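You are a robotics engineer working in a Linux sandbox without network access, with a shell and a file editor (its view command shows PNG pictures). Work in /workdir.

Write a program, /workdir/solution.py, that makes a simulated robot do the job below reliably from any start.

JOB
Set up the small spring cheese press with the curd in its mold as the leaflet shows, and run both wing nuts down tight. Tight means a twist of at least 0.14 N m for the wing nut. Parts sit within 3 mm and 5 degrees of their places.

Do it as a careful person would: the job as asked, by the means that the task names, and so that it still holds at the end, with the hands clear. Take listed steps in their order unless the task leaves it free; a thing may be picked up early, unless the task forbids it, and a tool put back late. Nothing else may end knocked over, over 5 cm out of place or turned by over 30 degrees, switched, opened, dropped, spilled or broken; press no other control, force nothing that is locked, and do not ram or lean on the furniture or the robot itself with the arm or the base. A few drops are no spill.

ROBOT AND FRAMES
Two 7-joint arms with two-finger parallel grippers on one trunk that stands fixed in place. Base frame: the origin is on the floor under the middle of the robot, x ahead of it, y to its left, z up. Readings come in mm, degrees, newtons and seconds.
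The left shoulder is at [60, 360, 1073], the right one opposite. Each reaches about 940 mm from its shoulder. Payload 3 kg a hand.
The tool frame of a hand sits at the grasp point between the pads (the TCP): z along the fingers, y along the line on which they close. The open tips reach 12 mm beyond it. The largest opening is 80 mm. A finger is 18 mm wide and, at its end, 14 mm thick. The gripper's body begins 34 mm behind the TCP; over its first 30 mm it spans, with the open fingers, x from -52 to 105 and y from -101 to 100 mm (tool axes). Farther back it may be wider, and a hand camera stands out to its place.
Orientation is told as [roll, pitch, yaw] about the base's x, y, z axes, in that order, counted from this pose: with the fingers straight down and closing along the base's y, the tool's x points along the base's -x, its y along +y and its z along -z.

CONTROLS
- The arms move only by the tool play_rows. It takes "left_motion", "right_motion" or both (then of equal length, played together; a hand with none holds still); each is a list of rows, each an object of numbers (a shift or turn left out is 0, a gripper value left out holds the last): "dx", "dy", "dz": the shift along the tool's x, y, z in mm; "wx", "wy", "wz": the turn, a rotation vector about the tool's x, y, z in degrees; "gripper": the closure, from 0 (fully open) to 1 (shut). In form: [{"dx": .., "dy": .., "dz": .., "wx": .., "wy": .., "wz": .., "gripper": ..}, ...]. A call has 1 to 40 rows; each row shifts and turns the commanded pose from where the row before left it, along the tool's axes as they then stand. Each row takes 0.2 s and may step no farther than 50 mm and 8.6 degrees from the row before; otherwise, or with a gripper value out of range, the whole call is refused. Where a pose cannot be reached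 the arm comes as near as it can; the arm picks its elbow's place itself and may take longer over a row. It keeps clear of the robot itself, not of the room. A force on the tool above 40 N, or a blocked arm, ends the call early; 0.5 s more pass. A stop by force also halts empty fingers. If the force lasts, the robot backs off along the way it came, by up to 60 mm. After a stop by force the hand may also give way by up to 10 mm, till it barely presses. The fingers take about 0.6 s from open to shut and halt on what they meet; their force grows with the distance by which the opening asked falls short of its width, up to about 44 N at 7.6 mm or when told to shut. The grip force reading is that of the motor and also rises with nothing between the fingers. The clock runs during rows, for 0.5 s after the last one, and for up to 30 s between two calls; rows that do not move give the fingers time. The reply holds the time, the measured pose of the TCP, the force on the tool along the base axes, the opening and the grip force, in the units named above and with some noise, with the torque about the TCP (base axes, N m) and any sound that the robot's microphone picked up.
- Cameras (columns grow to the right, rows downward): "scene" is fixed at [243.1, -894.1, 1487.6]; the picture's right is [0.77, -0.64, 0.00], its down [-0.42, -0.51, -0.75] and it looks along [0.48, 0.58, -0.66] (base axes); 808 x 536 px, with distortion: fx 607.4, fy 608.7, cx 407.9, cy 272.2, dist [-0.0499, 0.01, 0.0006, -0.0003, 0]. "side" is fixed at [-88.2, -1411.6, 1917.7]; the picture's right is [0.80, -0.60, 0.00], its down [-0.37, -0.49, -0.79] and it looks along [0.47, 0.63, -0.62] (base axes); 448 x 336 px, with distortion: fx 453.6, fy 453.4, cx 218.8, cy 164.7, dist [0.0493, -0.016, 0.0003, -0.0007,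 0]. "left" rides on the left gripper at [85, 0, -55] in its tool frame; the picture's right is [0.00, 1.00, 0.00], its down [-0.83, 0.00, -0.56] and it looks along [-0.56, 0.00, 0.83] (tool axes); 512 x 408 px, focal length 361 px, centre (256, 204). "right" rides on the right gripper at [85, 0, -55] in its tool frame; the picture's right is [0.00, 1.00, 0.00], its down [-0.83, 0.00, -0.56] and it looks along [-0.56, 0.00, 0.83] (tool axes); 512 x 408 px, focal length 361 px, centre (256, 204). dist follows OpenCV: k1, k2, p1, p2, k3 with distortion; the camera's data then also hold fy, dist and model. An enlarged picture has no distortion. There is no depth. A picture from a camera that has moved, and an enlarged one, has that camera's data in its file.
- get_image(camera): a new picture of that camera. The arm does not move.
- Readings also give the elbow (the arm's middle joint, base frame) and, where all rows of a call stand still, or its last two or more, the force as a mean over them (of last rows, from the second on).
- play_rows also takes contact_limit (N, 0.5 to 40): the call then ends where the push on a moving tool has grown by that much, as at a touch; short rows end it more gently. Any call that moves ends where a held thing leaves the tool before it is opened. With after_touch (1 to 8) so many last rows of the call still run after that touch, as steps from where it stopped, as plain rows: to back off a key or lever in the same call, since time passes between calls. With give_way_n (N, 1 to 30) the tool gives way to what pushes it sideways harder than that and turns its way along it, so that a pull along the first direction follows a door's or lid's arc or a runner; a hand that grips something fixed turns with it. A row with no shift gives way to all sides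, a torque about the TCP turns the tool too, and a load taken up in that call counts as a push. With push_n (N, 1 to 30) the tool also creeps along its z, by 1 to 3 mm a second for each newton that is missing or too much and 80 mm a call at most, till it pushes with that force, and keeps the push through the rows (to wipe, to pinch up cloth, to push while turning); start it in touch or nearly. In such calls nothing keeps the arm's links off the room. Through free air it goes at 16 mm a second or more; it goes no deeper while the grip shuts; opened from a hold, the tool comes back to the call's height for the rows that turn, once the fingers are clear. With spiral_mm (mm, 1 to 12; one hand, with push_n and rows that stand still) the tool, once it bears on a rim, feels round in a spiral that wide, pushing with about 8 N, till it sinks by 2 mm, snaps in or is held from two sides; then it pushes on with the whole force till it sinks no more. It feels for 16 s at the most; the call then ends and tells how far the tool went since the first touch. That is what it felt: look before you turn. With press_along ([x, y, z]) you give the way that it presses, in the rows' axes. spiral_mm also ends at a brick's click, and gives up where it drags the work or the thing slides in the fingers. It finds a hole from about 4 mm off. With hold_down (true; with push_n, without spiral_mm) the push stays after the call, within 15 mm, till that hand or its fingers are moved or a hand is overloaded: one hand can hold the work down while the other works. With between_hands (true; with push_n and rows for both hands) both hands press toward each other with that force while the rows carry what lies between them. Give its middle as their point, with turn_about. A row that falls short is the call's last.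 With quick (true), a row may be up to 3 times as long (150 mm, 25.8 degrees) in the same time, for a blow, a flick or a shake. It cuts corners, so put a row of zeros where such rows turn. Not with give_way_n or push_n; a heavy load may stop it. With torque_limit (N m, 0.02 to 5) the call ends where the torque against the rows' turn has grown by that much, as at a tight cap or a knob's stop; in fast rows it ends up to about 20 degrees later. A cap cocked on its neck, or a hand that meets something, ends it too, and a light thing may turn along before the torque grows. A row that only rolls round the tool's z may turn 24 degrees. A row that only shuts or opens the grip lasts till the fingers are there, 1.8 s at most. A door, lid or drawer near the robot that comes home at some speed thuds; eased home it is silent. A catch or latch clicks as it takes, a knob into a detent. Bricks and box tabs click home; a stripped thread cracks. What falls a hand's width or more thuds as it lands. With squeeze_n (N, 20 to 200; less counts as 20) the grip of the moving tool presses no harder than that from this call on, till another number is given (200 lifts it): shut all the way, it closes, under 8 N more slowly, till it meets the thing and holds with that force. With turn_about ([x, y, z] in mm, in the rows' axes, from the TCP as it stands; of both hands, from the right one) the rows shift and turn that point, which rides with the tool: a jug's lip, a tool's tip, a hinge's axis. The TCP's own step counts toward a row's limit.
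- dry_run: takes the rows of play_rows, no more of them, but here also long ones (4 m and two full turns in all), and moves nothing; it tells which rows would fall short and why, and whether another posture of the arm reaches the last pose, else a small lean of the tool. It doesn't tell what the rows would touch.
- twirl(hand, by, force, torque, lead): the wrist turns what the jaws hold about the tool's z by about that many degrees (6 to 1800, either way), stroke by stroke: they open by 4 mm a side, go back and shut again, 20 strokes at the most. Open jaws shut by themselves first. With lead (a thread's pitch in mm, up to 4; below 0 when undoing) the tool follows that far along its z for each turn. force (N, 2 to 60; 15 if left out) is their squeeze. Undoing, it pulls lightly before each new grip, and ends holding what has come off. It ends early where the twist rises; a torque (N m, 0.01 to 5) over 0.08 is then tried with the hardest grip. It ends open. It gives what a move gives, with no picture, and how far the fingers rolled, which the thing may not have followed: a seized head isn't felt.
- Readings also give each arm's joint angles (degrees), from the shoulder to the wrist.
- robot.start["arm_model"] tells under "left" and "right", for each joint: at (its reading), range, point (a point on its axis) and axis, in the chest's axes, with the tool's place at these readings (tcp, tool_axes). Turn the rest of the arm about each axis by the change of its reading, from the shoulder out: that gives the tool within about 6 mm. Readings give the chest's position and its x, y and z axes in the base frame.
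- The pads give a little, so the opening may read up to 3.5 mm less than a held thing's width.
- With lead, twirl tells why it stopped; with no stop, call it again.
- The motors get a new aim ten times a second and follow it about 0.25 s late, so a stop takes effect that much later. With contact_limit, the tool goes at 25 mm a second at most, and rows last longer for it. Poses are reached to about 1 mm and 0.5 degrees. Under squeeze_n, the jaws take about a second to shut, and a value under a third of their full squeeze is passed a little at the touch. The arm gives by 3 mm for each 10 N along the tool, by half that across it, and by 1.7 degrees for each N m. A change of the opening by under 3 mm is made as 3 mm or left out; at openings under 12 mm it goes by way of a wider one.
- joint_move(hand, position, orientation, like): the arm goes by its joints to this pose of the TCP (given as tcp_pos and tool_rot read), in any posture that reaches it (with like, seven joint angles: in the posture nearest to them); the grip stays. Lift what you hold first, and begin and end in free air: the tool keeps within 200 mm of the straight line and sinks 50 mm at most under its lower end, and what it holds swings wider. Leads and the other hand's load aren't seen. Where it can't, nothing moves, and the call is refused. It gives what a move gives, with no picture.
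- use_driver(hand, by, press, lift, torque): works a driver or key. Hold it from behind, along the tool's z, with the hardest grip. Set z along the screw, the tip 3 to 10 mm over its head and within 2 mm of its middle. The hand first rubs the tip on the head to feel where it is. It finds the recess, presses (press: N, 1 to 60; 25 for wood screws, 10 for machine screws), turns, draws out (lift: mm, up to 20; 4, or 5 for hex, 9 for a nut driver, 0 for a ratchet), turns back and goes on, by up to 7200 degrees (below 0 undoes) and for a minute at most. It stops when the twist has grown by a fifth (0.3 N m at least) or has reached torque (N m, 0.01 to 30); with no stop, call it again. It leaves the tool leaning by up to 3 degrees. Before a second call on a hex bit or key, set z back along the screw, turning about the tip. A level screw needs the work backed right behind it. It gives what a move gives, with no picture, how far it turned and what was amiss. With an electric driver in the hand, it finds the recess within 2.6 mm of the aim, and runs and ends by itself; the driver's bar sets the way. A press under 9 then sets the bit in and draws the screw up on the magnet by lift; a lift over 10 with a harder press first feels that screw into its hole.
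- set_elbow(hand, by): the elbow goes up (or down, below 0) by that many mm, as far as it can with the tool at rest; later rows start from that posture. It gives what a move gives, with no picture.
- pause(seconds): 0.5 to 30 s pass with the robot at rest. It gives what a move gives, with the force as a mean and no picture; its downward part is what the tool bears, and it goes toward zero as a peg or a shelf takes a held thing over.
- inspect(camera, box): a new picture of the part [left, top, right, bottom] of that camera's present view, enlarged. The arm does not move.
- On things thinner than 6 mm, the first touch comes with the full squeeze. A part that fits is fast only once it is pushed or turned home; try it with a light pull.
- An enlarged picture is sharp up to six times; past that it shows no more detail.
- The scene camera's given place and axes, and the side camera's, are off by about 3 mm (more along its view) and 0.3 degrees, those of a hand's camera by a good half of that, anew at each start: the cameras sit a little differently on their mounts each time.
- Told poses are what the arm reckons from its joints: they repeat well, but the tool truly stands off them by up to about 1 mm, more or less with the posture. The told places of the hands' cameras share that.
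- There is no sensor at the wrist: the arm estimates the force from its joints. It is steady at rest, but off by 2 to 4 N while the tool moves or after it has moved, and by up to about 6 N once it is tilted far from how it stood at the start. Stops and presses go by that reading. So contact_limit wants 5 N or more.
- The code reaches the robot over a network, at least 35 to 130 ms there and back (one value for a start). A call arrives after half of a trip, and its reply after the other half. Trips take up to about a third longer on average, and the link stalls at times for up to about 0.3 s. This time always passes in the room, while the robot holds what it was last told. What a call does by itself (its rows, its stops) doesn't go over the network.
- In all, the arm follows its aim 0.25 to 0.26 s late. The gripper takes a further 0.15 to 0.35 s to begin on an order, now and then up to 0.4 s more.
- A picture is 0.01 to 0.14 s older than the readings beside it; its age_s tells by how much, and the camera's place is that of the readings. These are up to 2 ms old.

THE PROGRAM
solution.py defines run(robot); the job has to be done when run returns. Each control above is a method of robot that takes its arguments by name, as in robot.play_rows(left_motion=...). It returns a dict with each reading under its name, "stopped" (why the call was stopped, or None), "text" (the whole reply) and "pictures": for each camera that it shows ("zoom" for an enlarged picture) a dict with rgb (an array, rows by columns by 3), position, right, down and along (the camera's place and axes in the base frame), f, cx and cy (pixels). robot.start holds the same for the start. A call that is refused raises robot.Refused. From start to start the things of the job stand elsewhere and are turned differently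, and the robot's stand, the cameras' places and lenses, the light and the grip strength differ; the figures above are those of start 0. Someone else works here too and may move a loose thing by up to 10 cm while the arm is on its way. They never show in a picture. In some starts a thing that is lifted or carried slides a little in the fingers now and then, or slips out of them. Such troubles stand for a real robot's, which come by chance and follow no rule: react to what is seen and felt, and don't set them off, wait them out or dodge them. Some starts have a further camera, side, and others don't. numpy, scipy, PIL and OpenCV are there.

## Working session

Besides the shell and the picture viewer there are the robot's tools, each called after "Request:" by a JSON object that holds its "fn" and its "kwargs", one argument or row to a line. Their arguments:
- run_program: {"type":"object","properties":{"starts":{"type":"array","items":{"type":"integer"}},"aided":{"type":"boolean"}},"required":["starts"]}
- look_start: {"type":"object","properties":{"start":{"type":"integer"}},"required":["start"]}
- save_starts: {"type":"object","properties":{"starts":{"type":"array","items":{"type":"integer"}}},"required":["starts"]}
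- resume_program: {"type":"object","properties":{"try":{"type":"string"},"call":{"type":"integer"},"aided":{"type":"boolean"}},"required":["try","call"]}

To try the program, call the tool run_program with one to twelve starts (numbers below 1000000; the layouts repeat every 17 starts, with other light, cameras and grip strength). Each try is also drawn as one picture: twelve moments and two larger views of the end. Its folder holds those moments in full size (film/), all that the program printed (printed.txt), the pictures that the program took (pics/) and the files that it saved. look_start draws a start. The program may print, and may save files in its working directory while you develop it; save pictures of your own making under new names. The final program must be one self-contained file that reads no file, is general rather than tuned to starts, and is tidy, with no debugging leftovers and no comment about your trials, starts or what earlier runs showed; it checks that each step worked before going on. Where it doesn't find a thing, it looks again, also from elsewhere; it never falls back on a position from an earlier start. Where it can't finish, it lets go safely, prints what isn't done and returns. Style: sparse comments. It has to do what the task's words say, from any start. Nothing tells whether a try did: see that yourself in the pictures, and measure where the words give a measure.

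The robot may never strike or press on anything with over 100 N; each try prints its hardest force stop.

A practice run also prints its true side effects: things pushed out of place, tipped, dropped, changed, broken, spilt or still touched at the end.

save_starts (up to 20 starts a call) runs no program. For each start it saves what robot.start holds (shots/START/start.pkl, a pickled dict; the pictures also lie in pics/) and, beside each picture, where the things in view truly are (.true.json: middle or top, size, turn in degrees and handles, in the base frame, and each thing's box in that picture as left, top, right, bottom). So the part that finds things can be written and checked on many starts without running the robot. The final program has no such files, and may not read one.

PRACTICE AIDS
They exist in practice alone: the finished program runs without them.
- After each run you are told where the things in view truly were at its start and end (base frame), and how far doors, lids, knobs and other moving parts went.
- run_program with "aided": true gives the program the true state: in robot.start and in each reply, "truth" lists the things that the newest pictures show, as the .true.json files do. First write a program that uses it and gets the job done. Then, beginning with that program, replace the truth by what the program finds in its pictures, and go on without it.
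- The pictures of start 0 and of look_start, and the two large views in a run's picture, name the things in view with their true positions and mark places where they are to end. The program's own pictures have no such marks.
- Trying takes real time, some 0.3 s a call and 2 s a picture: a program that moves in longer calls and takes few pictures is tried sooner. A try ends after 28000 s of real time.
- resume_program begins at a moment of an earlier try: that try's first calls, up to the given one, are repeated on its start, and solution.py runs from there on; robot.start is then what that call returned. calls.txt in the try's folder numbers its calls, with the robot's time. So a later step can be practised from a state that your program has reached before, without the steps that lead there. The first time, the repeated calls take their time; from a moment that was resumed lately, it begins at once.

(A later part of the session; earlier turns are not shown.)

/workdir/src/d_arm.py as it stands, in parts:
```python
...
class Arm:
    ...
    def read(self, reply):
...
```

Request:
{"fn": "run_program", "kwargs": {
  "starts": [69,72,74,75,76,77]
}}

```text
start 69: the program ran to its end; ended at 1611 s after 1050 calls; force stops 0; side effects: none; picture: runs/044_start69/film.png
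truly, at the start (base frame, mm): spring press base middle [797.0, -119.0, 825.0], turned -3.0 degrees; whey dish middle [869.0, 241.0, 768.0], turned 70.0 degrees; cheese mold middle [759.0, 94.0, 787.0], turned -62.0 degrees; drained curd middle [839.0, -335.0, 778.0], turned -90.0 degrees; maple follower middle [917.0, -390.0, 761.0], turned 162.0 degrees; walnut pusher middle [915.0, -484.0, 760.0], turned 170.0 degrees; oak crossbar middle [755.0, -415.0, 774.0], turned -90.0 degrees; spring cup middle [623.0, 125.0, 750.0], turned 60.0 degrees; press spring middle [633.0, 224.0, 759.0], turned -15.0 degrees; wide washer middle [685.0, 105.0, 766.0], turned -90.0 degrees; spring cup middle [670.0, -310.0, 762.0], turned -170.0 degrees; press spring middle [653.0, -388.0, 771.0], turned -98.0 degrees; wide washer middle [685.0, -445.0, 766.0], turned -90.0 degrees; wing nut middle [751.0, 10.0, 765.0], turned -4.0 degrees; wing nut middle [629.0, -553.0, 753.0], turned -95.0 degrees; cheese mold board middle [760.0, 135.0, 758.0], turned -90.0 degrees
truly, at the end (base frame, mm): spring press base middle [672.0, -113.0, 825.0], turned -12.0 degrees; whey dish middle [671.0, -112.0, 772.0], turned 13.0 degrees; cheese mold middle [671.0, -113.0, 795.0], turned -73.0 degrees; drained curd middle [670.0, -113.0, 786.0], turned -86.0 degrees; maple follower middle [671.0, -112.0, 823.0], turned -89.0 degrees; walnut pusher middle [672.0, -112.0, 834.0], turned -142.0 degrees; oak crossbar middle [671.0, -113.0, 856.0], turned 168.0 degrees; spring cup middle [598.0, -97.0, 868.0], turned 49.0 degrees; press spring middle [597.0, -97.0, 880.0], turned -37.0 degrees; wide washer middle [598.0, -96.0, 895.0], turned -103.0 degrees; spring cup middle [745.0, -128.0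, 868.0], turned 176.0 degrees; press spring middle [744.0, -128.0, 880.0], turned -110.0 degrees; wide washer middle [745.0, -128.0, 895.0], turned -102.0 degrees; wing nut middle [598.0, -97.0, 908.0], turned -37.0 degrees; wing nut middle [745.0, -128.0, 908.0], turned 114.0 degrees
trying again: the cup is not where it was
real 2212 sim 1610 cpu 185 rss 374

start 72: the program ran to its end; ended at 1656 s after 1090 calls; force stops 0; side effects: none; picture: runs/044_start72/film.png
truly, at the start (base frame, mm): spring press base middle [779.0, -197.0, 825.0], turned -165.0 degrees; whey dish middle [806.0, 185.0, 768.0], turned 77.0 degrees; cheese mold middle [755.0, 43.0, 787.0], turned 47.0 degrees; drained curd middle [843.0, -393.0, 778.0], turned -89.0 degrees; maple follower middle [845.0, -528.0, 773.0], turned 59.0 degrees; walnut pusher middle [934.0, -460.0, 760.0], turned 67.0 degrees; oak crossbar middle [760.0, -474.0, 774.0], turned -89.0 degrees; spring cup middle [686.0, 194.0, 762.0], turned 159.0 degrees; press spring middle [634.0, 62.0, 753.0], turned -87.0 degrees; wide washer middle [687.0, 55.0, 766.0], turned -90.0 degrees; spring cup middle [793.0, -616.0, 757.0], turned -5.0 degrees; press spring middle [691.0, -414.0, 771.0], turned -89.0 degrees; wide washer middle [690.0, -505.0, 766.0], turned -89.0 degrees; wing nut middle [640.0, -17.0, 754.0], turned -150.0 degrees; wing nut middle [646.0, -546.0, 765.0], turned -61.0 degrees; cheese mold board middle [762.0, 86.0, 758.0], turned -90.0 degrees
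truly, at the end (base frame, mm): spring press base middle [713.0, -158.0, 825.0], turned 165.0 degrees; whey dish middle [712.0, -158.0, 772.0], turned 18.0 degrees; cheese mold middle [712.0, -159.0, 795.0], turned 47.0 degrees; drained curd middle [711.0, -160.0, 786.0], turned -76.0 degrees; maple follower middle [712.0, -159.0, 823.0], turned 59.0 degrees; walnut pusher middle [712.0, -160.0, 834.0], turned 174.0 degrees; oak crossbar middle [712.0, -159.0, 856.0], turned -15.0 degrees; spring cup middle [640.0, -139.0, 868.0], turned 155.0 degrees; press spring middle [640.0, -140.0, 880.0], turned -121.0 degrees; wide washer middle [640.0, -139.0, 895.0], turned -111.0 degrees; spring cup middle [785.0, -179.0, 868.0], turned -71.0 degrees; press spring middle [785.0, -179.0, 880.0], turned -92.0 degrees; wide washer middle [784.0, -178.0, 895.0], turned -105.0 degrees; wing nut middle [640.0, -138.0, 908.0], turned 127.0 degrees; wing nut middle [785.0, -178.0, 908.0], turned -70.0 degrees
trying again: the spring is not where it was
real 2257 sim 1656 cpu 221 rss 395

start 74: the program ran to its end; ended at 1740 s after 1135 calls; force stops 0; side effects: none; picture: runs/044_start74/film.png
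truly, at the start (base frame, mm): spring press base middle [850.0, -209.0, 825.0], turned 176.0 degrees; whey dish middle [774.0, 211.0, 768.0], turned 153.0 degrees; cheese mold middle [798.0, 50.0, 787.0], turned 133.0 degrees; drained curd middle [839.0, -385.0, 778.0], turned -90.0 degrees; maple follower middle [920.0, -418.0, 761.0], turned -68.0 degrees; walnut pusher middle [819.0, -512.0, 772.0], turned 94.0 degrees; oak crossbar middle [755.0, -465.0, 774.0], turned -90.0 degrees; spring cup middle [627.0, 88.0, 750.0], turned 115.0 degrees; press spring middle [886.0, 164.0, 759.0], turned -50.0 degrees; wide washer middle [685.0, 55.0, 766.0], turned -90.0 degrees; spring cup middle [685.0, -375.0, 762.0], turned -90.0 degrees; press spring middle [714.0, -585.0, 771.0], turned -4.0 degrees; wide washer middle [685.0, -495.0, 766.0], turned -90.0 degrees; wing nut middle [680.0, -233.0, 753.0], turned 170.0 degrees; wing nut middle [622.0, -609.0, 753.0], turned 38.0 degrees; curd board middle [760.0, -465.0, 758.0], turned -90.0 degrees
truly, at the end (base frame, mm): spring press base middle [716.0, -153.0, 825.0], turned 152.0 degrees; whey dish middle [717.0, -153.0, 772.0], turned -85.0 degrees; cheese mold middle [715.0, -154.0, 795.0], turned 59.0 degrees; drained curd middle [714.0, -154.0, 786.0], turned -102.0 degrees; maple follower middle [715.0, -155.0, 823.0], turned -37.0 degrees; walnut pusher middle [714.0, -155.0, 834.0], turned 66.0 degrees; oak crossbar middle [716.0, -152.0, 856.0], turned -28.0 degrees; spring cup middle [650.0, -117.0, 868.0], turned 99.0 degrees; press spring middle [649.0, -116.0, 880.0], turned -64.0 degrees; wide washer middle [650.0, -117.0, 895.0], turned -104.0 degrees; spring cup middle [782.0, -188.0, 868.0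], turned -103.0 degrees; press spring middle [782.0, -188.0, 880.0], turned -18.0 degrees; wide washer middle [782.0, -188.0, 895.0], turned -109.0 degrees; wing nut middle [650.0, -118.0, 908.0], turned -8.0 degrees; wing nut middle [782.0, -188.0, 908.0], turned -68.0 degrees
trying again: stopped in row 3 (right hand): the held thing left the tool; the commanded pose is now the measured one
trying again: stopped in row 3 (right hand): the held thing left the tool; the commanded pose is now the measured one
real 2334 sim 1740 cpu 199 rss 399

start 75: the program ran to its end; ended at 1656 s after 1162 calls; force stops 0; side effects: none; picture: runs/044_start75/film.png
truly, at the start (base frame, mm): spring press base middle [734.0, -189.0, 825.0], turned -12.0 degrees; whey dish middle [816.0, 252.0, 765.0], turned -6.0 degrees; cheese mold middle [753.0, 102.0, 787.0], turned -82.0 degrees; drained curd middle [839.0, -335.0, 778.0], turned -90.0 degrees; maple follower middle [913.0, -507.0, 761.0], turned -11.0 degrees; walnut pusher middle [926.0, -419.0, 760.0], turned -30.0 degrees; oak crossbar middle [755.0, -415.0, 774.0], turned -90.0 degrees; spring cup middle [690.0, 193.0, 762.0], turned -87.0 degrees; press spring middle [646.0, 205.0, 771.0], turned -168.0 degrees; wide washer middle [633.0, 126.0, 766.0], turned -82.0 degrees; spring cup middle [658.0, -321.0, 762.0], turned -23.0 degrees; press spring middle [679.0, -523.0, 771.0], turned -158.0 degrees; wide washer middle [685.0, -445.0, 766.0], turned -90.0 degrees; wing nut middle [679.0, 49.0, 765.0], turned 76.0 degrees; wing nut middle [631.0, -444.0, 755.0], turned 3.0 degrees; cheese mold board middle [703.0, 166.0, 758.0], turned -82.0 degrees
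truly, at the end (base frame, mm): spring press base middle [681.0, -102.0, 825.0], turned -56.0 degrees; whey dish middle [681.0, -103.0, 772.0], turned -18.0 degrees; cheese mold middle [682.0, -104.0, 795.0], turned -94.0 degrees; drained curd middle [683.0, -104.0, 786.0], turned -70.0 degrees; maple follower middle [682.0, -104.0, 823.0], turned 83.0 degrees; walnut pusher middle [682.0, -103.0, 834.0], turned 79.0 degrees; oak crossbar middle [682.0, -103.0, 856.0], turned -57.0 degrees; spring cup middle [640.0, -41.0, 868.0], turned -98.0 degrees; press spring middle [639.0, -40.0, 880.0], turned -178.0 degrees; wide washer middle [640.0, -40.0, 895.0], turned -94.0 degrees; spring cup middle [723.0, -165.0, 868.0], turned -34.0 degrees; press spring middle [722.0, -165.0, 880.0], turned -169.0 degrees; wide washer middle [723.0, -165.0, 895.0], turned -35.0 degrees; wing nut middle [640.0, -40.0, 908.0], turned -143.0 degrees; wing nut middle [723.0, -165.0, 908.0], turned 117.0 degrees
trying again: stopped in row 4 (right hand): the held thing left the tool; the commanded pose is now the measured one
trying again: stopped in row 10 (right hand): the held thing left the tool; the commanded pose is now the measured one
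real 2262 sim 1656 cpu 205 rss 386

start 76: the program ran to its end; ended at 2088 s after 1326 calls; force stops 0; side effects: none; picture: runs/044_start76/film.png
truly, at the start (base frame, mm): spring press base middle [797.0, -173.0, 825.0], turned -92.0 degrees; whey dish middle [825.0, 205.0, 768.0], turned -59.0 degrees; cheese mold middle [766.0, 28.0, 787.0], turned 4.0 degrees; drained curd middle [839.0, -385.0, 778.0], turned -90.0 degrees; maple follower middle [915.0, -464.0, 761.0], turned 37.0 degrees; walnut pusher middle [894.0, -553.0, 767.0], turned -155.0 degrees; oak crossbar middle [755.0, -465.0, 774.0], turned -90.0 degrees; spring cup middle [899.0, 88.0, 750.0], turned -163.0 degrees; press spring middle [705.0, 114.0, 771.0], turned 111.0 degrees; wide washer middle [685.0, 55.0, 766.0], turned -90.0 degrees; spring cup middle [702.0, -388.0, 762.0], turned -91.0 degrees; press spring middle [726.0, -615.0, 759.0], turned -118.0 degrees; wide washer middle [685.0, -495.0, 766.0], turned -90.0 degrees; wing nut middle [653.0, -29.0, 765.0], turned 37.0 degrees; wing nut middle [632.0, -618.0, 753.0], turned 27.0 degrees; curd board middle [760.0, -465.0, 758.0], turned -90.0 degrees
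truly, at the end (base frame, mm): spring press base middle [708.0, -182.0, 825.0], turned -65.0 degrees; whey dish middle [708.0, -182.0, 772.0], turned 23.0 degrees; cheese mold middle [708.0, -181.0, 795.0], turned -33.0 degrees; drained curd middle [707.0, -181.0, 786.0], turned -84.0 degrees; maple follower middle [708.0, -181.0, 823.0], turned 107.0 degrees; walnut pusher middle [709.0, -181.0, 834.0], turned -177.0 degrees; oak crossbar middle [708.0, -181.0, 856.0], turned -65.0 degrees; spring cup middle [676.0, -114.0, 868.0], turned -153.0 degrees; press spring middle [677.0, -112.0, 880.0], turned 168.0 degrees; wide washer middle [676.0, -114.0, 895.0], turned -95.0 degrees; spring cup middle [739.0, -250.0, 868.0], turned -95.0 degrees; press spring middle [739.0, -250.0, 880.0], turned -117.0 degrees; wide washer middle [739.0, -250.0, 895.0], turned -103.0 degrees; wing nut middle [676.0, -114.0, 908.0], turned 120.0 degrees; wing nut middle [739.0, -250.0, 908.0], turned -76.0 degrees
trying again: the spring does not go in
trying again: the spring does not go in
real 2771 sim 2088 cpu 256 rss 425

start 77: the program ran to its end; ended at 1889 s after 1351 calls; force stops 0; side effects: none; picture: runs/044_start77/film.png
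truly, at the start (base frame, mm): spring press base middle [829.0, -213.0, 825.0], turned 150.0 degrees; whey dish middle [823.0, 155.0, 768.0], turned -123.0 degrees; cheese mold middle [748.0, 24.0, 787.0], turned 111.0 degrees; drained curd middle [839.0, -385.0, 778.0], turned -90.0 degrees; maple follower middle [904.0, -431.0, 767.0], turned -1.0 degrees; walnut pusher middle [923.0, -539.0, 760.0], turned -24.0 degrees; oak crossbar middle [755.0, -465.0, 774.0], turned -90.0 degrees; spring cup middle [639.0, 206.0, 756.0], turned 96.0 degrees; press spring middle [723.0, 199.0, 771.0], turned 121.0 degrees; wide washer middle [685.0, 55.0, 766.0], turned -90.0 degrees; spring cup middle [645.0, -394.0, 762.0], turned 142.0 degrees; press spring middle [649.0, -629.0, 759.0], turned 172.0 degrees; wide washer middle [685.0, -495.0, 766.0], turned -90.0 degrees; wing nut middle [750.0, -45.0, 765.0], turned 4.0 degrees; wing nut middle [625.0, -561.0, 753.0], turned -61.0 degrees; cheese mold board middle [760.0, 85.0, 758.0], turned -90.0 degrees
truly, at the end (base frame, mm): spring press base middle [719.0, -164.0, 825.0], turned 139.0 degrees; whey dish middle [719.0, -164.0, 772.0], turned -143.0 degrees; cheese mold middle [721.0, -164.0, 795.0], turned 88.0 degrees; drained curd middle [720.0, -164.0, 786.0], turned -115.0 degrees; maple follower middle [721.0, -165.0, 823.0], turned 83.0 degrees; walnut pusher middle [721.0, -164.0, 834.0], turned -119.0 degrees; oak crossbar middle [720.0, -164.0, 856.0], turned -41.0 degrees; spring cup middle [663.0, -115.0, 868.0], turned 73.0 degrees; press spring middle [663.0, -114.0, 880.0], turned 95.0 degrees; wide washer middle [663.0, -115.0, 895.0], turned -118.0 degrees; spring cup middle [776.0, -213.0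, 868.0], turned 116.0 degrees; press spring middle [777.0, -213.0, 880.0], turned 145.0 degrees; wide washer middle [776.0, -213.0, 895.0], turned -118.0 degrees; wing nut middle [663.0, -115.0, 908.0], turned -3.0 degrees; wing nut middle [776.0, -213.0, 908.0], turned 75.0 degrees
trying again: stopped in row 1 (right hand): the held thing left the tool; the commanded pose is now the measured one
real 2486 sim 1889 cpu 222 rss 374
```

```bash
cd /workdir; for s in 69 72 74 75 76 77; do echo "--- $s"; grep "OFF #" runs/044_start$s/log.txt | tr '\n' ' '; echo; sed -n '/== pusher/,/== cup0/p' runs/044_start$s/log.txt | grep "guide\|seated\|STOP\|TROUBLE" | sed "s/ q \[.*//" | cut -c1-130; done; grep -v "elbow raised" runs/044_start76/log.txt | sed "s/ q \[.*//" | grep -v plan | grep -B9 -A14 -m1 "TROUBLE the spring" | cut -c1-150
```

```text
--- 69
  518   OFF #48 [-1.14  0.15  0.  ] 0.56 
  529   guide #49 follower 0.72 [ 671.8 -107.8  806.9] y-5 l0.2 moved [ 0.69 -1.38 -0.56] 
  574   seated True pusher [1.19 0.96 1.34] lean 0.2
  582   guide #55 rod 0.64 [ 599.1 -100.3  904. ] y-5 l0.2 moved [2.48 1.75 1.19] 
  586   guide #56 rod 0.66 [ 748.6 -114.3  904.3] y-5 l0.1 moved [2.66 1.51 1.54] 
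  622     STOP r [ 675.4 -107.5  887.6] y-6 s4.3 err [-2.  -0.7 23.3] F [0.5, -0.6, 0.3] M 0.04 w 31.6 21.6
  624     STOP r [ 676.1 -107.   887.6] y-6 s4.3 err [-2.7 -0.2 22.2] F [-3.9, -0.1, 1.0] M 0.04 w 31.6 21.8
  626     STOP r [ 674.7 -106.3  887.4] y-6 s4.3 err [-2.  -0.8 22.2] F [0.0, -0.7, -0.6] M 0.15 w 31.6 21.8
  638   seated True bar [ 0.62 -0.85  0.02] lean 0.6
--- 72
  457   OFF #39 [-0.31  0.63  0.  ] 0.49 
  518   guide #45 follower 0.56 [ 713.7 -161.8  807.7] y6 l0.2 moved [ 0.15 -0.61 -0.36] 
  558   seated True pusher [ 0.26 -0.29  0.06] lean 0.2
  564   guide #51 rod 0.59 [ 640.1 -150.1  904.7] y-9 l0.2 moved [ 1.6   0.51 -0.29] 
  568   guide #52 rod 0.57 [ 787.9 -174.4  905.2] y-9 l0.2 moved [1.35 0.15 0.2 ] 
  609   seated True bar [0.35 1.07 0.07] lean 0.6
--- 74
  600   OFF #54 [-0.12 -1.03  0.  ] 0.48 
  607   guide #55 follower 0.60 [ 711.8 -170.3  808.3] y46 l0.1 moved [-0.66  0.39  0.43] 
  648   seated True pusher [-0.56 -0.01  0.01] lean 0.2
  655   guide #61 rod 0.66 [ 639.6 -150.5  905.6] y-14 l0.1 moved [0.35 0.68 0.07] 
  659   guide #62 rod 0.67 [ 785.2 -186.5  905.7] y-14 l0.1 moved [0.3  0.65 0.25] 
  700   seated True bar [-0.43  0.31 -0.17] lean 0.4
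--- 75
  539   OFF #50 [-0.08 -0.71  0.  ] 0.56 
  592   guide #56 follower 0.64 [689.  -95.3 807.6] y-2 l0.1 moved [-1.34  0.83  0.34] 
  633   seated True pusher [-0.52  0.84 -0.22] lean 0.1
  640   guide #62 rod 0.63 [636.9 -39.5 904.7] y-47 l0.0 moved [-0.55  0.54 -0.46] 
  643   guide #63 rod 0.65 [ 738.1 -149.9  904.6] y-47 l0.0 moved [-1.05  0.31 -0.57] 
  664     STOP r [ 699.5 -327.2  802.5] y108 s1.4 err [  12.  -232.4 -127.5] F [0.0, -1.0, -0.1] M -0.01 w 7.8 0.0
  664 TROUBLE stopped in row 10 (right hand): the held thing left the tool; the commanded pose is now the measured one
  691   guide #67 rod 0.63 [636.9 -39.6 904.5] y-47 l0.0 moved [ 0.12 -0.17 -0.17] 
  695   guide #68 rod 0.65 [ 738.1 -149.9  904.2] y-47 l0.1 moved [-0.14  0.11 -0.44] 
  735   seated True bar [ 0.04 -0.12  0.37] lean 0.2
--- 76
  709   OFF #63 [-1.76 -0.58  0.  ] 0.49   739   OFF #65 [0.18 0.42 0.  ] 0.50 
  800   guide #71 follower 0.63 [ 711.7 -179.   807.5] y5 l0.4 moved [-1.08 -0.9   0.3 ] 
  841   seated True pusher [ 0.77  0.43 -0.12] lean 0.3
  848   guide #77 rod 0.59 [ 669.  -118.   904.8] y-55 l0.2 moved [ 1.61  0.39 -0.35] 
  852   guide #78 rod 0.63 [ 755.6 -240.2  904.7] y-55 l0.2 moved [ 1.55  0.63 -0.47] 
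  885     STOP r [ 711.7 -178.8  882.9] y125 s1.4 err [-0.1  1.1 20.6] F [0.0, 0.3, 1.3] M -0.11 w 31.4 35.9
  897   seated True bar [0.6  1.33 0.27] lean 0.8
--- 77
  781   OFF #94 [-2.02 -1.12  0.  ] 0.64   806   OFF #96 [0.49 0.55 0.  ] 0.62 
  864   guide #102 follower 0.68 [ 711.  -174.9  808.4] y-140 l0.1 moved [-0.7   0.17  0.54] 
  908   seated True pusher [0.08 0.58 0.2 ] lean 0.2
  914   guide #108 rod 0.63 [ 639.7 -148.8  905.6] y-20 l0.1 moved [ 1.36  2.41 -0.2 ] 
  918   guide #109 rod 0.68 [ 780.6 -200.5  905.7] y-20 l0.1 moved [ 1.43  2.17 -0.15] 
  961   seated True bar [-0.12 -0.49  0.07] lean 0.1
 1050   confirm moved [ 0.01 -0.    0.11]
 1053     grip 30.6 l [704.5 114.5 827.7] y-0 s4.3 err [ 0.1  0.2 -0.3] F [-3.0, 0.3, 2.1] M 0.12 w 30.8 0.1
 1057     lowered True -0.3 over the level F [-3.4 -0.7  2.6]
 1058     grip 0.0 l [704.5 114.6 781. ] y-0 s4.3 err [-0.   0.3 -0.1] F [-3.4, -0.8, 2.6] M 0.1 w 15.2 18.1
 1060   feel #100 spring 0.62 shift [ 0.25  0.21 -1.1 ] turn [-0.6 -3.9  0. ] w 15.2 18.2
 1066   feel #101 spring 0.61 shift [-2.48  0.09  0.53] turn [ -1.  -17.4  -0.2] w 15.2 18.7
 1079   feel #102 spring 0.54 shift [-0.1   0.19 -0.2 ] turn [-0. -0. -0.] w 15.2 17.9
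 1083     STOP l [ 668.2 -118.2  929.3] y170 s17.3 err [ 0.  -0.1  4.2] F [-2.7, -0.7, 3.3] M 0.14 w 15.2 18.2
 1083     lowered False 4.8 over the level F [-2.7 -0.7  3.3]
 1083 TROUBLE the spring does not go in
 1084   feel #103 spring 0.57 shift [ 0.54  0.25 -0.29] turn [ 1.5 -2.1  0.5] w 15.2 18.2
 1093   guide #104 rod 0.61 [ 669.4 -118.8  903.6] y-55 l0.0 moved [ 0.1  -0.32 -0.66] HELD
 1096   feel #105 spring 0.55 shift [ 0.19  0.06 -0.08] turn [0.1 0.1 0. ] w 15.2 18.1
 1099     STOP l [ 667.4 -118.5  929.3] y-175 s19.6 err [ 0.1 -0.3  4.7] F [-3.4, -0.4, 3.6] M 0.2 w 15.2 17.5
 1099     lowered False 6.1 over the level F [-3.4 -0.4  3.6]
 1099 TROUBLE the spring does not go in
 1100   feel #106 spring 0.57 shift [ 0.04  0.07 -0.04] turn [-0.1  0.1 -0. ] w 15.2 18.0
 1120   feel #107 spring 0.60 shift [ 0.09 -0.19 -0.07] turn [ 0.4 -0.1  0.1] w 15.2 18.4
 1125     lowered True 1.4 over the level F [-3.   0.9  4.9]
 1126     grip 24.2 l [727.3  16.2 780.4] y60 s16.2 err [ 1.6  0.2 -1.6] F [-2.6, 0.0, 2.0] M 0.15 w 24.0 0.1
 1132   recognise #108 spring 0.53 [722.7   8.2 756.1] y-0 l0.4 mid [722.6   8.1 770.1] moved [-3.4 -6.8 -2. ]
 1142   guide #109 rod 0.60 [ 669.4 -118.6  903.9] y-55 l0.2 moved [-0.05  0.19  0.34] 
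 1148   recognise #110 spring 0.51 [722.9   7.7 756.1] y-0 l0.4 mid [722.8   7.7 770.1] moved [ 0.2 -0.4 -0. ]
 1152   confirm moved [-0.   -0.1  -0.21]
```

```bash
cd /workdir && wc -l src/*.py && cat src/[a-y]_*.py > /tmp/final.py && python3 -c "import ast;ast.parse(open('/tmp/final.py').read())" && awk 'length>130' /tmp/final.py | wc -l && grep -n "#" /tmp/final.py | cut -c1-170 | head -80
```

```text
   245 src/a_geom.py
    92 src/b_parts.py
   158 src/c_fit.py
   266 src/d_arm.py
   306 src/e_find.py
   331 src/f_plan.py
   208 src/g_look.py
   307 src/h_work.py
   249 src/i_job.py
  2162 total
20
19:# ---------------------------------------------------------------- geometry
248:# ---------------------------------------------------------------- the parts
295:# Lightness, redness and yellowness against the wood all round, with their spreads.
301:# For things found by their edges: the height of the rim, and the floors they may stand on above the table.
306:# The leans at which a thing may rest.
310:# The leans from which a thing falls upright when it is let go.
340:# ---------------------------------------------------------------- edge fitting
342:# How much larger or smaller than its shape a thing may look.
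498:# ---------------------------------------------------------------- the arms
757:        # The readings stand a little off the camera's place; keep them in step with it.
764:# ---------------------------------------------------------------- finding things
988:        # The leaflet and whatever else lies beyond the bare top count as a steep bank.
1070:# ---------------------------------------------------------------- planning
1075:# The holds of each thing, best first: the turns at which the jaws may close, the point pinched, the width there, its depth on the pads.
1087:# Things that lie may also be taken by their ends: the middle between these, the width there and the depth on the pads.
1091:# With flat set, the thing is so low that the fingertips have to feel for the floor.
1094:# Poses where a thing is to go, their costs, how far it may be let fall there, and from what height it comes down.
1401:# ---------------------------------------------------------------- moving and looking
1609:# ---------------------------------------------------------------- handling the parts
1611:# What leads each part into place; the heights over the table of its foot there and where it is first led;
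1612:# how far it may be let fall, and how far off centre and aslant it may look once it is seated.
1619:# The curd is only nipped by so much, which should give at least that force; the small parts are squeezed lightly.
1621:# Pinched by its wall, the dish looks farther from the camera than it ends up when it is let go.
1916:# ---------------------------------------------------------------- the job
1918:# The thread, how far a nut runs down it, the twists (N m) for running down and for the last nip, and the jaws' gap as a spanner.
1920:# How far the mold may stand off the middle of the base.
```

```bash
cd /workdir && cat src/i_job.py
```

```text
# ---------------------------------------------------------------- the job

# The thread, how far a nut runs down it, the twists (N m) for running down and for the last nip, and the jaws' gap as a spanner.
PITCH, NUT_TRAVEL, SNUG, TIGHT, SPANNER = 1.25, 7.0, 0.2, 0.25, 23.0
# How far the mold may stand off the middle of the base.
OFF_CENTRE = 1.3


class Assembler(Handler):
    def choose(self, kind, rod):
        """The part for a seat: one that is caught over it, else the one on that side of the table."""
        if not self.scene.loose(kind):
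            self.search(kind)
        seat = self.seat(kind, rod)
        side = 0 if rod is None else np.sign(seat[1, 3] - self.seat(kind, 1 - rod)[1, 3])
        return max(self.scene.loose(kind), key=lambda t: (length((t.pose - seat)[:2, 3]) < 10, side * t.pose[1, 3]))

    def install(self, kind, rod=None):
        goal = functools.partial(self.seat_goal, kind, rod)

        def step(doubt):
            if self.scene.placed(kind, rod):
                return True
            if not self.carrier():
                self.forget_seat()
                thing = self.choose(kind, rod)
                planner = Planner(self.scene, self.arms, thing, goal(), doubt)
                grasp, release = planner.plan()
                obstacle = doubt > 0.5 and not grasp and planner.obstacle()
                if obstacle:
                    self.scene.reserved = [obstacle[1], self.scene.base]
                    self.pick_up(obstacle[0], lambda: None, doubt)
                else:
                    self.find_seat(grasp and grasp.arm, kind, rod, release)
                    self.pick_up(thing, goal, doubt)
            arm = self.carrier()
            if arm.held.kind != kind or arm.misses > 1:
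                return self.set_down(arm, self.line_up(arm, None, doubt))
            self.find_seat(arm, kind, rod, Planner(self.scene, self.arms, arm.held, goal(), doubt).let_go(arm))
            release = self.line_up(arm, goal(), doubt)
            if not release.final:
                return self.set_down(arm, release)
            self.forget_seat()
            (self.start_nut if kind == 'nut' else self.insert)(arm, release, rod)
            return True
        self.scene.reserved = [self.scene.base]
        self.persist(step)

    def off_centre(self, thing):
        """How far a part stands off the middle of the base, the two being measured in the same pictures."""
        base, scales = self.scene.base, (2.0, 1.2, 0.7, 0.5)
        views = self.examine(base)
        middle = Fit(base.shape, base.pose, views, (4, 4, 1, 0.001, 0.001, 3)).refine(*scales)
        starts = [shifted(middle.pose, (x, y, SEATS[thing.kind].foot)) for x, y in itertools.product((0, -2, 2), repeat=2)]
        fit = best_fit([Fit(thing.shape, T, views, (3, 3, 0.02, 0.01, 0.01, 0.01)) for T in starts], scales[1:])
        if min(middle.score, fit.score) < SURE:
            raise Trouble(f'the {thing.kind} does not show clearly on the base')
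        return (fit.pose - middle.pose)[:3, 3] * (1 - UP)

    def centre_mold(self):
        """The play of the dish and that of the mold may add up; the filled mold is then slid back to the middle."""
        mold, filling = self.scene.all('mold')[0], self.scene.all('curd') + self.scene.all('follower')

        def step(doubt):
            off = self.off_centre(mold) if doubt < 1 else np.zeros(3)
            grasps = Planner(self.scene, self.arms, mold, None, doubt).all_grasps() if length(off) > OFF_CENTRE else []
            if not grasps:
                return True
            shift = self.find_guide(grasps[0].arm, mold, grasps[0].tool[:3, :3])
            self.scene.move_press(pose(shift))
            arm = self.take(mold, grasps[0]._replace(tool=shifted(grasps[0].tool, shift)), [], doubt)
            try:
                aim = shifted(arm.aim, -off.clip(-4, 4))
                arm.follow([arm.aim, aim, aim], contact_limit=10)
            finally:
                self.let_go(arm)
            for thing in filling:
                thing.pose = shifted(thing.pose, -off)
            return doubt > 0.2
        self.persist(step)

    def start_nut(self, arm, release, rod):
        arm.lower(release.tool[2, 3], 8, 5)
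        axis = (arm.aim @ arm.load)[:3, 3]
        poses = [rotated(arm.aim, turn(UP, -angle), axis) for angle in range(0, 201, 8)]
        arm.follow(poses, push_n=5, press_along=[float(v) for v in -arm.aim[2, :3]])
        self.check_seat(self.let_go(arm), rod, arm)

    def check_seat(self, thing, rod, arm=None):
        """A nut may stand at any turn and depth on its rod, and it shows where the rod is."""
        if thing.kind != 'nut':
            return super().check_seat(thing, rod, arm)
        if not arm:
            self.follow_press()
            thing.pose = self.seat('nut', rod)
        views, tip = self.examine(thing, arm, arm and arm.aim[:3, :3]), self.scene.rod(rod).pose[:3, 3]
        starts = [pose(tip + (x, y, z), turn(UP, yaw)) for x, y in ((0, 0), (4, 0), (-4, 0), (0, 4), (0, -4))
                  for z in (-1.5, -6) for yaw in range(0, 180, 15)]
        T, score = identify('nut', starts, views, 2.0)
        off = T[:3, 3] - tip
        thing.placed = False
        if score < SEEN or length(off[:2]) > 9 or not -11 < off[2] < 4 or lean(T) > 15:
            raise Lost(thing)
        self.scene.move_press(pose(off * (1 - UP)))
        thing.pose, thing.placed = T, True

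    def straddle(self, arm, nut, across, opening):
        """Lowers the open jaws plumb round a nut, turned by so much from the line of its wings."""
        tools = np.array([pose(np.r_[nut.middle[:2], nut.pose[2, 3] + 17], tool_axes(bearing(nut.pose[:3, 0]) + across + flip))
                          for flip in (0, 180)])
        tool = tools[np.abs(arm.posture(tools)[2] - 40).argmin()]
        self.travel(arm, raised(tool, 35))
        arm.grip(opening)
        arm.settle(raised(tool, 22))
        if not arm.lower(tool[2, 3]) and arm.tool[2, 3] > tool[2, 3] + 3:
            raise Trouble('the fingers met the wings of the nut')

    def run_down(self, arm, nut, gap):
        """Spins a nut down by the tips of its wings, and tells whether it came to a stop."""
        self.straddle(arm, nut, 90, 56)
        by = np.clip(180 * round(2 * gap / PITCH + 3), 360, 1800)
        arm.call('twirl', hand=arm.side, by=float(by), force=15, torque=SNUG, lead=PITCH)
        arm.aim, stopped = arm.tool, bool(arm.stopped)
        arm.grip(FULLY_OPEN)
        arm.move(raised(arm.aim, 30))
        return stopped

    def nip(self, arm, nut):
        """Bears on the wings with the edges of the pads till the twist is reached or the whole press turns with the nut."""
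        self.straddle(arm, nut, -20, SPANNER)
        start = arm.tool

        def twist_on(degrees, step, **options):
            ran = arm.play([{'wz': step}] * round(degrees / step), **options)
            arm.aim = arm.tool
            return ran
        reached = not twist_on(36, 2, torque_limit=TIGHT) and 'torque' in arm.stopped and apart(start, arm.tool) > 15
        if reached:
            twist_on(4, 2)
        twist_on(-20, -10)
        arm.grip(SPANNER + 12)
        arm.move(raised(arm.aim, 30))
        return abs(self.follow_press()) > 1.5 or reached

    def follow_press(self):
        """Tells by how much the press has turned about one of its rods."""
        bar = self.scene.all('bar')[0]
        starts = [rotated(bar.pose, turn(UP, angle), self.scene.rod(rod).pose[:3, 3]) for rod in (0, 1) for angle in range(4, -32, -2)]
        T, score = identify('bar', starts, self.examine(bar), 2.0)
        if score < SEEN:
            raise Lost(self.scene.base)
        move = T @ inverse(bar.pose)
        turned = bearing(move[:3, 0])
        self.scene.move_press(shifted(rotated(pose(), turn(UP, turned), bar.middle), (apply(move, bar.middle) - bar.middle) * (1 - UP)))
        return turned

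    def tighten(self, rod):
        nips_left = 0

        def step(doubt):
            nonlocal nips_left
            nut, tip = self.scene.placed('nut', rod), self.scene.rod(rod).pose[:3, 3]
            if not nut:
                return self.install('nut', rod)
            arm = min(self.arms, key=lambda a: plumb_strain(a, tip) + length(a.tool[:3, 3] - tip) / 1000)
            self.check_seat(nut, rod, arm)
            gap = nut.pose[2, 3] - tip[2] + NUT_TRAVEL
            if nips_left and gap < 3:
                nips_left -= 1
                return self.nip(arm, nut)
            if self.run_down(arm, nut, gap):
                nips_left = 6
                self.follow_press()
        self.persist(step)

    def haul(self, path, doubt):
        base = self.scene.base
        base.pose = path[0]
        arm = self.take(base, *self.size_up(base, lambda: Goal(path[-1:], np.zeros(1), 1.0, 0), doubt), doubt)
        try:
            tools = list(path @ inverse(path[0]) @ arm.aim)
            if length((base.pose - path[0])[:3, 3]) > 10 or not arm.reaches(tools):
                raise Trouble('the base cannot be drawn that way')
            arm.move(*[raised(T, 2.5) for T in tools], tools[-1])
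        finally:
            self.let_go(arm)
        self.recognise(base, self.examine(base))

    def bring_base(self):
        """Draws the base to where the arms reach all of it, clearing the way first."""
        scene = self.scene

        def step(doubt):
            if not self.carrier():
                path = best_haul(scene, self.arms, doubt) if doubt < 3.5 else None
                scene.reserved = [] if path is None else [Thing('base', T) for T in path]
                if path is None:
                    return True
                thing = next(in_the_way(scene, self.arms, scene.reserved), None)
                if not thing:
                    return self.haul(path, doubt)
                self.pick_up(thing, lambda: None, doubt)
            self.set_down(self.carrier(), self.line_up(self.carrier(), None, doubt))
        self.persist(step)
        scene.base.placed = True

    def withdraw(self):
        """Puts down whatever is still held and takes both hands away."""
        def put_down(doubt):
            if self.carrier():
                self.set_down(self.carrier(), self.line_up(self.carrier(), None, doubt))
            return True

        def leave(doubt):
            for arm in self.arms:
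                if arm.held:
                    arm.lower(self.scene.table + TIP)
                    self.let_go(arm)
                self.park(arm)
            return True
        for step in (put_down, leave):
            self.deadline = max(arm.time for arm in self.arms) + 200
            try:
                self.persist(step, search=False)
            except Exception as trouble:
                print(f'could not clear the hands: {trouble}')


def run(robot):
    worker = Assembler(robot)
    steps = [('find the parts', lambda: worker.persist(lambda doubt: worker.look_round())),
             ('draw the base within reach', worker.bring_base)]
    for kind in SEATS:
        rods = (0, 1) if STOCK[kind] == 2 else (None,)
        steps += [(f'put on a {kind}', functools.partial(worker.install, kind, rod)) for rod in rods]
        if kind == 'follower':
            steps.append(('centre the mold', worker.centre_mold))
    steps += [(f'tighten wing nut {rod + 1}', functools.partial(worker.tighten, rod)) for rod in (0, 1)]
    try:
        while steps:
            steps[0][1]()
            steps.pop(0)
    except Exception as trouble:
        print(f'stopped ({trouble}); not done: ' + ', '.join(name for name, _ in steps))
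    else:
        print('the press is set up and both wing nuts are tight')
    worker.withdraw()
```

```bash
cd /workdir && awk 'length>130 {print FILENAME": "FNR": "length}' src/*.py; ls runs | tail -8; ls runs/044_start72; ls runs/044_start72/d | head; cat dev/tail.py | head -120
```

```text
src/b_parts.py: 66: 136
src/f_plan.py: 8: 136
src/f_plan.py: 21: 139
src/f_plan.py: 96: 139
src/f_plan.py: 112: 134
src/f_plan.py: 124: 145
src/f_plan.py: 186: 137
src/f_plan.py: 233: 133
src/f_plan.py: 261: 144
src/f_plan.py: 273: 139
src/f_plan.py: 283: 134
src/f_plan.py: 325: 133
src/g_look.py: 65: 134
src/g_look.py: 68: 132
src/g_look.py: 92: 133
src/g_look.py: 96: 138
src/h_work.py: 8: 140
src/h_work.py: 204: 170
src/i_job.py: 150: 135
src/i_job.py: 156: 136
042_start72
043_start72
044_start69
044_start72
044_start74
044_start75
044_start76
044_start77
calls.txt
cp_bar.pkl
cp_base.pkl
cp_centre.pkl
cp_cup0.pkl
cp_cup1.pkl
cp_curd.pkl
cp_dish.pkl
cp_follower.pkl
cp_look.pkl
cp_mold.pkl
cp_nut0.pkl
cp_nut1.pkl
cp_pusher.pkl
cp_spring0.pkl
cp_spring1.pkl
cp_tight0.pkl
cp_tight1.pkl
cp_washer0.pkl
cp_washer1.pkl
d
film
film.png
log.txt
pics
printed.txt
solution.py
001_rec_nut.pkl
002_rec_nut.pkl
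003_rec_spring.pkl
004_rec_spring.pkl
005_rec_nut.pkl
006_rec_nut.pkl
007_rec_nut.pkl
008_conf_nut.pkl
009_feel_nut.pkl
010_feel_nut.pkl


# ---- development harness
import time,pickle,os,traceback
np.set_printoptions(precision=2,suppress=True,linewidth=200)
LOG=open('log.txt','w'); T0=time.time(); NOW=[0]; LAST=[None]; COUNT=[0]
def log(*a): print('%5.0f'%NOW[0],*a,file=LOG,flush=True)
def ps(T): return '%s y%.0f l%.1f'%(np.round(T[:3,3],1),bearing(T[:3,0]),lean(T))
def ts(T): return '%s y%.0f s%.1f'%(np.round(T[:3,3],1),wrap(twist(T)),slant(T))
def say(a,tag=''):
    r=a.reply; g=lambda k:r[a.side+'_'+k]
    extra=[l[:260] for l in r['text'].split('\n') if not l.startswith(('time','left','right','chest','truth'))]
    log('   ',tag,a.side[0],ts(a.tool),'err',np.round(a.tool[:3,3]-a.aim[:3,3],1),'F',g('wrist_force'),'M',g('moment')[2],'w',g('grip_width'),g('gripper_force'),'q',[int(v) for v in g('joint angles')],extra or '')
def packv(v):
    cov=[(next((k for k,s in SHAPES.items() if s is sh),None) or float(2*np.abs(sh.corners[:,1]).min()),T,m) for sh,T,m in v.covers]
    return dict(png=cv2.imencode('.png',v.rgb)[1],camera=v.camera,f=v.f,centre=v.centre,covers=cov)
def dump(tag,**k):
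    COUNT[0]+=1; os.makedirs('d',exist_ok=True)
    k['views']=[packv(v) for v in k['views']]
    pickle.dump(k,open('d/%03d_%s.pkl'%(COUNT[0],tag.replace(' ','')),'wb')); return COUNT[0]
def hook(cls,name):
    def deco(f):
        old=getattr(cls,name) if not isinstance(cls,dict) else cls[name]
        new=lambda *a,**k:f(old,*a,**k)
        if isinstance(cls,dict): cls[name]=new
        else: setattr(cls,name,new)
    return deco
@hook(Arm,'read')
def _(old,a,reply):
    old(a,reply); a.reply=reply; a.force=np.array(reply[a.side+'_wrist_force']); NOW[0]=reply['time']
    if reply['stopped'] or 'strokes' in reply: say(a,'STOP')
    for l in reply['text'].split('\n'):
        if 'sound' in l or 'heard' in l: log('SOUND',l[:150])
@hook(Arm,'raise_elbow')
def _(old,a):
    t=NOW[0]; q=a.reply[a.side+'_joint angles']; old(a)
    if NOW[0]!=t: log('    elbow raised from',[int(v) for v in q],'to',[int(v) for v in a.reply[a.side+'_joint angles']])
@hook(Arm,'calibrate')
def _(old,a,views):
    s=old(a,views); log('calibrated',a.side,a.mount,'%.2f'%s,'offset',a.offset); return s
@hook(Arm,'reaches')
def _(old,a,goals):
    ok=old(a,goals)
    if not ok: log('    no reach',a.side,[ts(g) for g in goals])
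    return ok
@hook(globals(),'identify')
def _(old,kind,starts,views,coarsest=3.0,**k):
    LAST[0]=T,s=old(kind,starts,views,coarsest,**k)
    if coarsest<3: log('  seatfit #%d'%dump('seat_'+kind,kind=kind,before=starts[0],pose=T,score=s,views=views),kind,'%.2f'%s,ps(T))
    return LAST[0]
@hook(Looker,'recognise')
def _(old,w,thing,views,*a,**k):
    before=thing.pose
    try: return old(w,thing,views,*a,**k)
    finally:
        T,s=LAST[0]; n=dump('rec_'+thing.kind,kind=thing.kind,before=before,pose=T,score=s,views=views,things=[(t.kind,t.pose) for t in w.scene.things],table=w.scene.table)
        log('  recognise #%d'%n,thing.kind,'%.2f'%s,ps(T),'mid',np.round(apply(T,thing.shape.middle),1),'moved',np.round(apply(T,thing.shape.middle)-apply(before,thing.shape.middle),1))
@hook(Looker,'look_round')
def _(old,w):
    old(w); log('table %.1f'%w.scene.table,'real %.0f'%(time.time()-T0))
    for t in w.scene.things: log('  have',t.kind,np.round(t.middle),'l%.0f y%.0f'%(lean(t.pose),bearing(t.pose[:3,0])))
    return True
@hook(Looker,'search')
def _(old,w,kind,near=None):
    log('SEARCH',kind,near); return old(w,kind,near)
BF=[None]
@hook(globals(),'best_fit')
def _(old,*a,**k):
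    BF[0]=old(*a,**k); return BF[0]
@hook(Handler,'feel')
def _(old,w,arm):
    before=arm.load; BF[0]=None
    try: return old(w,arm)
    finally:
      if BF[0]:
        fit=BF[0]; new=arm.load; mid=fit.shape.middle
        n=dump('feel_'+arm.held.kind,kind=arm.held.kind,before=arm.tool@before,pose=arm.tool@np.diag([1,arm.squash,1,1])@new,tool=arm.tool,score=fit.score,views=fit.views)
        log('  feel #%d'%n,arm.held.kind,'%.2f'%fit.score,'shift',apply(new,mid)-apply(before,mid),'turn',rotvec(new[:3,:3]@before[:3,:3].T).round(1),'w',arm.width,arm.squeeze)
@hook(Handler,'find_guide')
def _(old,w,arm,guide,axes):
    BF[0]=None
    try: return old(w,arm,guide,axes)
    finally:
        if BF[0]:
            fit=BF[0]; n=dump('guide_'+guide.kind,kind=guide.kind,before=guide.pose,pose=fit.pose,score=fit.score,views=fit.views)
            log('  guide #%d'%n,guide.kind,'%.2f'%fit.score,ps(fit.pose),'moved',(fit.pose-guide.pose)[:3,3],'HELD' if arm.held else '')
@hook(Handler,'close_on')
def _(old,w,thing,grasp):
    r=old(w,thing,grasp)
    if thing.kind=='curd': log('  CURD',r,grasp.arm.width,grasp.arm.squeeze)
    return r
@hook(Handler,'confirm')
def _(old,w,thing,views):
    b=thing.middle; old(w,thing,views); dump('conf_'+thing.kind,kind=thing.kind,before=thing.pose,pose=thing.pose,score=0,views=views); log('  confirm moved',thing.middle-b)
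@hook(Planner,'onward_from')
def _(old,p,grasps):
    t=time.time(); g,r=old(p,grasps)
    log('  plan',p.thing.kind,'n%d'%len(grasps),'none' if not g else '%s grasp %.1f %s open %.0f -> %s %.1f %s fall %.1f lean %.0f'%(g.arm.side,g.cost,ts(g.tool),g.opening,'final' if r.final else 'stage',r.cost,ts(r.tool),r.fall,lean(r.tool@g.load)),'%.1fs'%(time.time()-t))
    return g,r
@hook(Arm,'grip')
def _(old,a,width,**k):
    r=old(a,width,**k)
    if width<79: say(a,'grip %.1f'%width)
    return r
@hook(Arm,'lower')
def _(old,a,level,*b,**k):
    r=old(a,level,*b,**k); log('    lowered',r,'%.1f over the level'%(a.tool[2,3]-level),'F',a.force); return r
@hook(Handler,'recover')
def _(old,w,trouble,search):
    log('TROUBLE',trouble); return old(w,trouble,search)
@hook(Assembler,'check_seat')
def _(old,w,thing,rod,arm=None):
    try: return old(w,thing,rod,arm)
    finally: log('  seated',thing.placed,thing.kind,(thing.pose-w.seat(thing.kind,rod))[:3,3],'lean %.1f'%lean(thing.pose))
def checkpoint(w,name):
    w.arms[0].read(w.arms[0].robot.pause(seconds=0.5))
    sc=dict(w.scene.__dict__,reserved=[],things=[{k:v for k,v in t.__dict__.items() if k!='shape'} for t in w.scene.things])
    arms=[{k:v for k,v in a.__dict__.items() if k not in('robot','held')}|{'held':w.scene.things.index(a.held) if a.held else None} for a in w.arms]
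    pickle.dump((sc,arms),open('cp_%s.pkl'%name,'wb')); log('CHECKPOINT',name,'time',NOW[0],'real %.0f'%(time.time()-T0))
def restore(robot,path):
```

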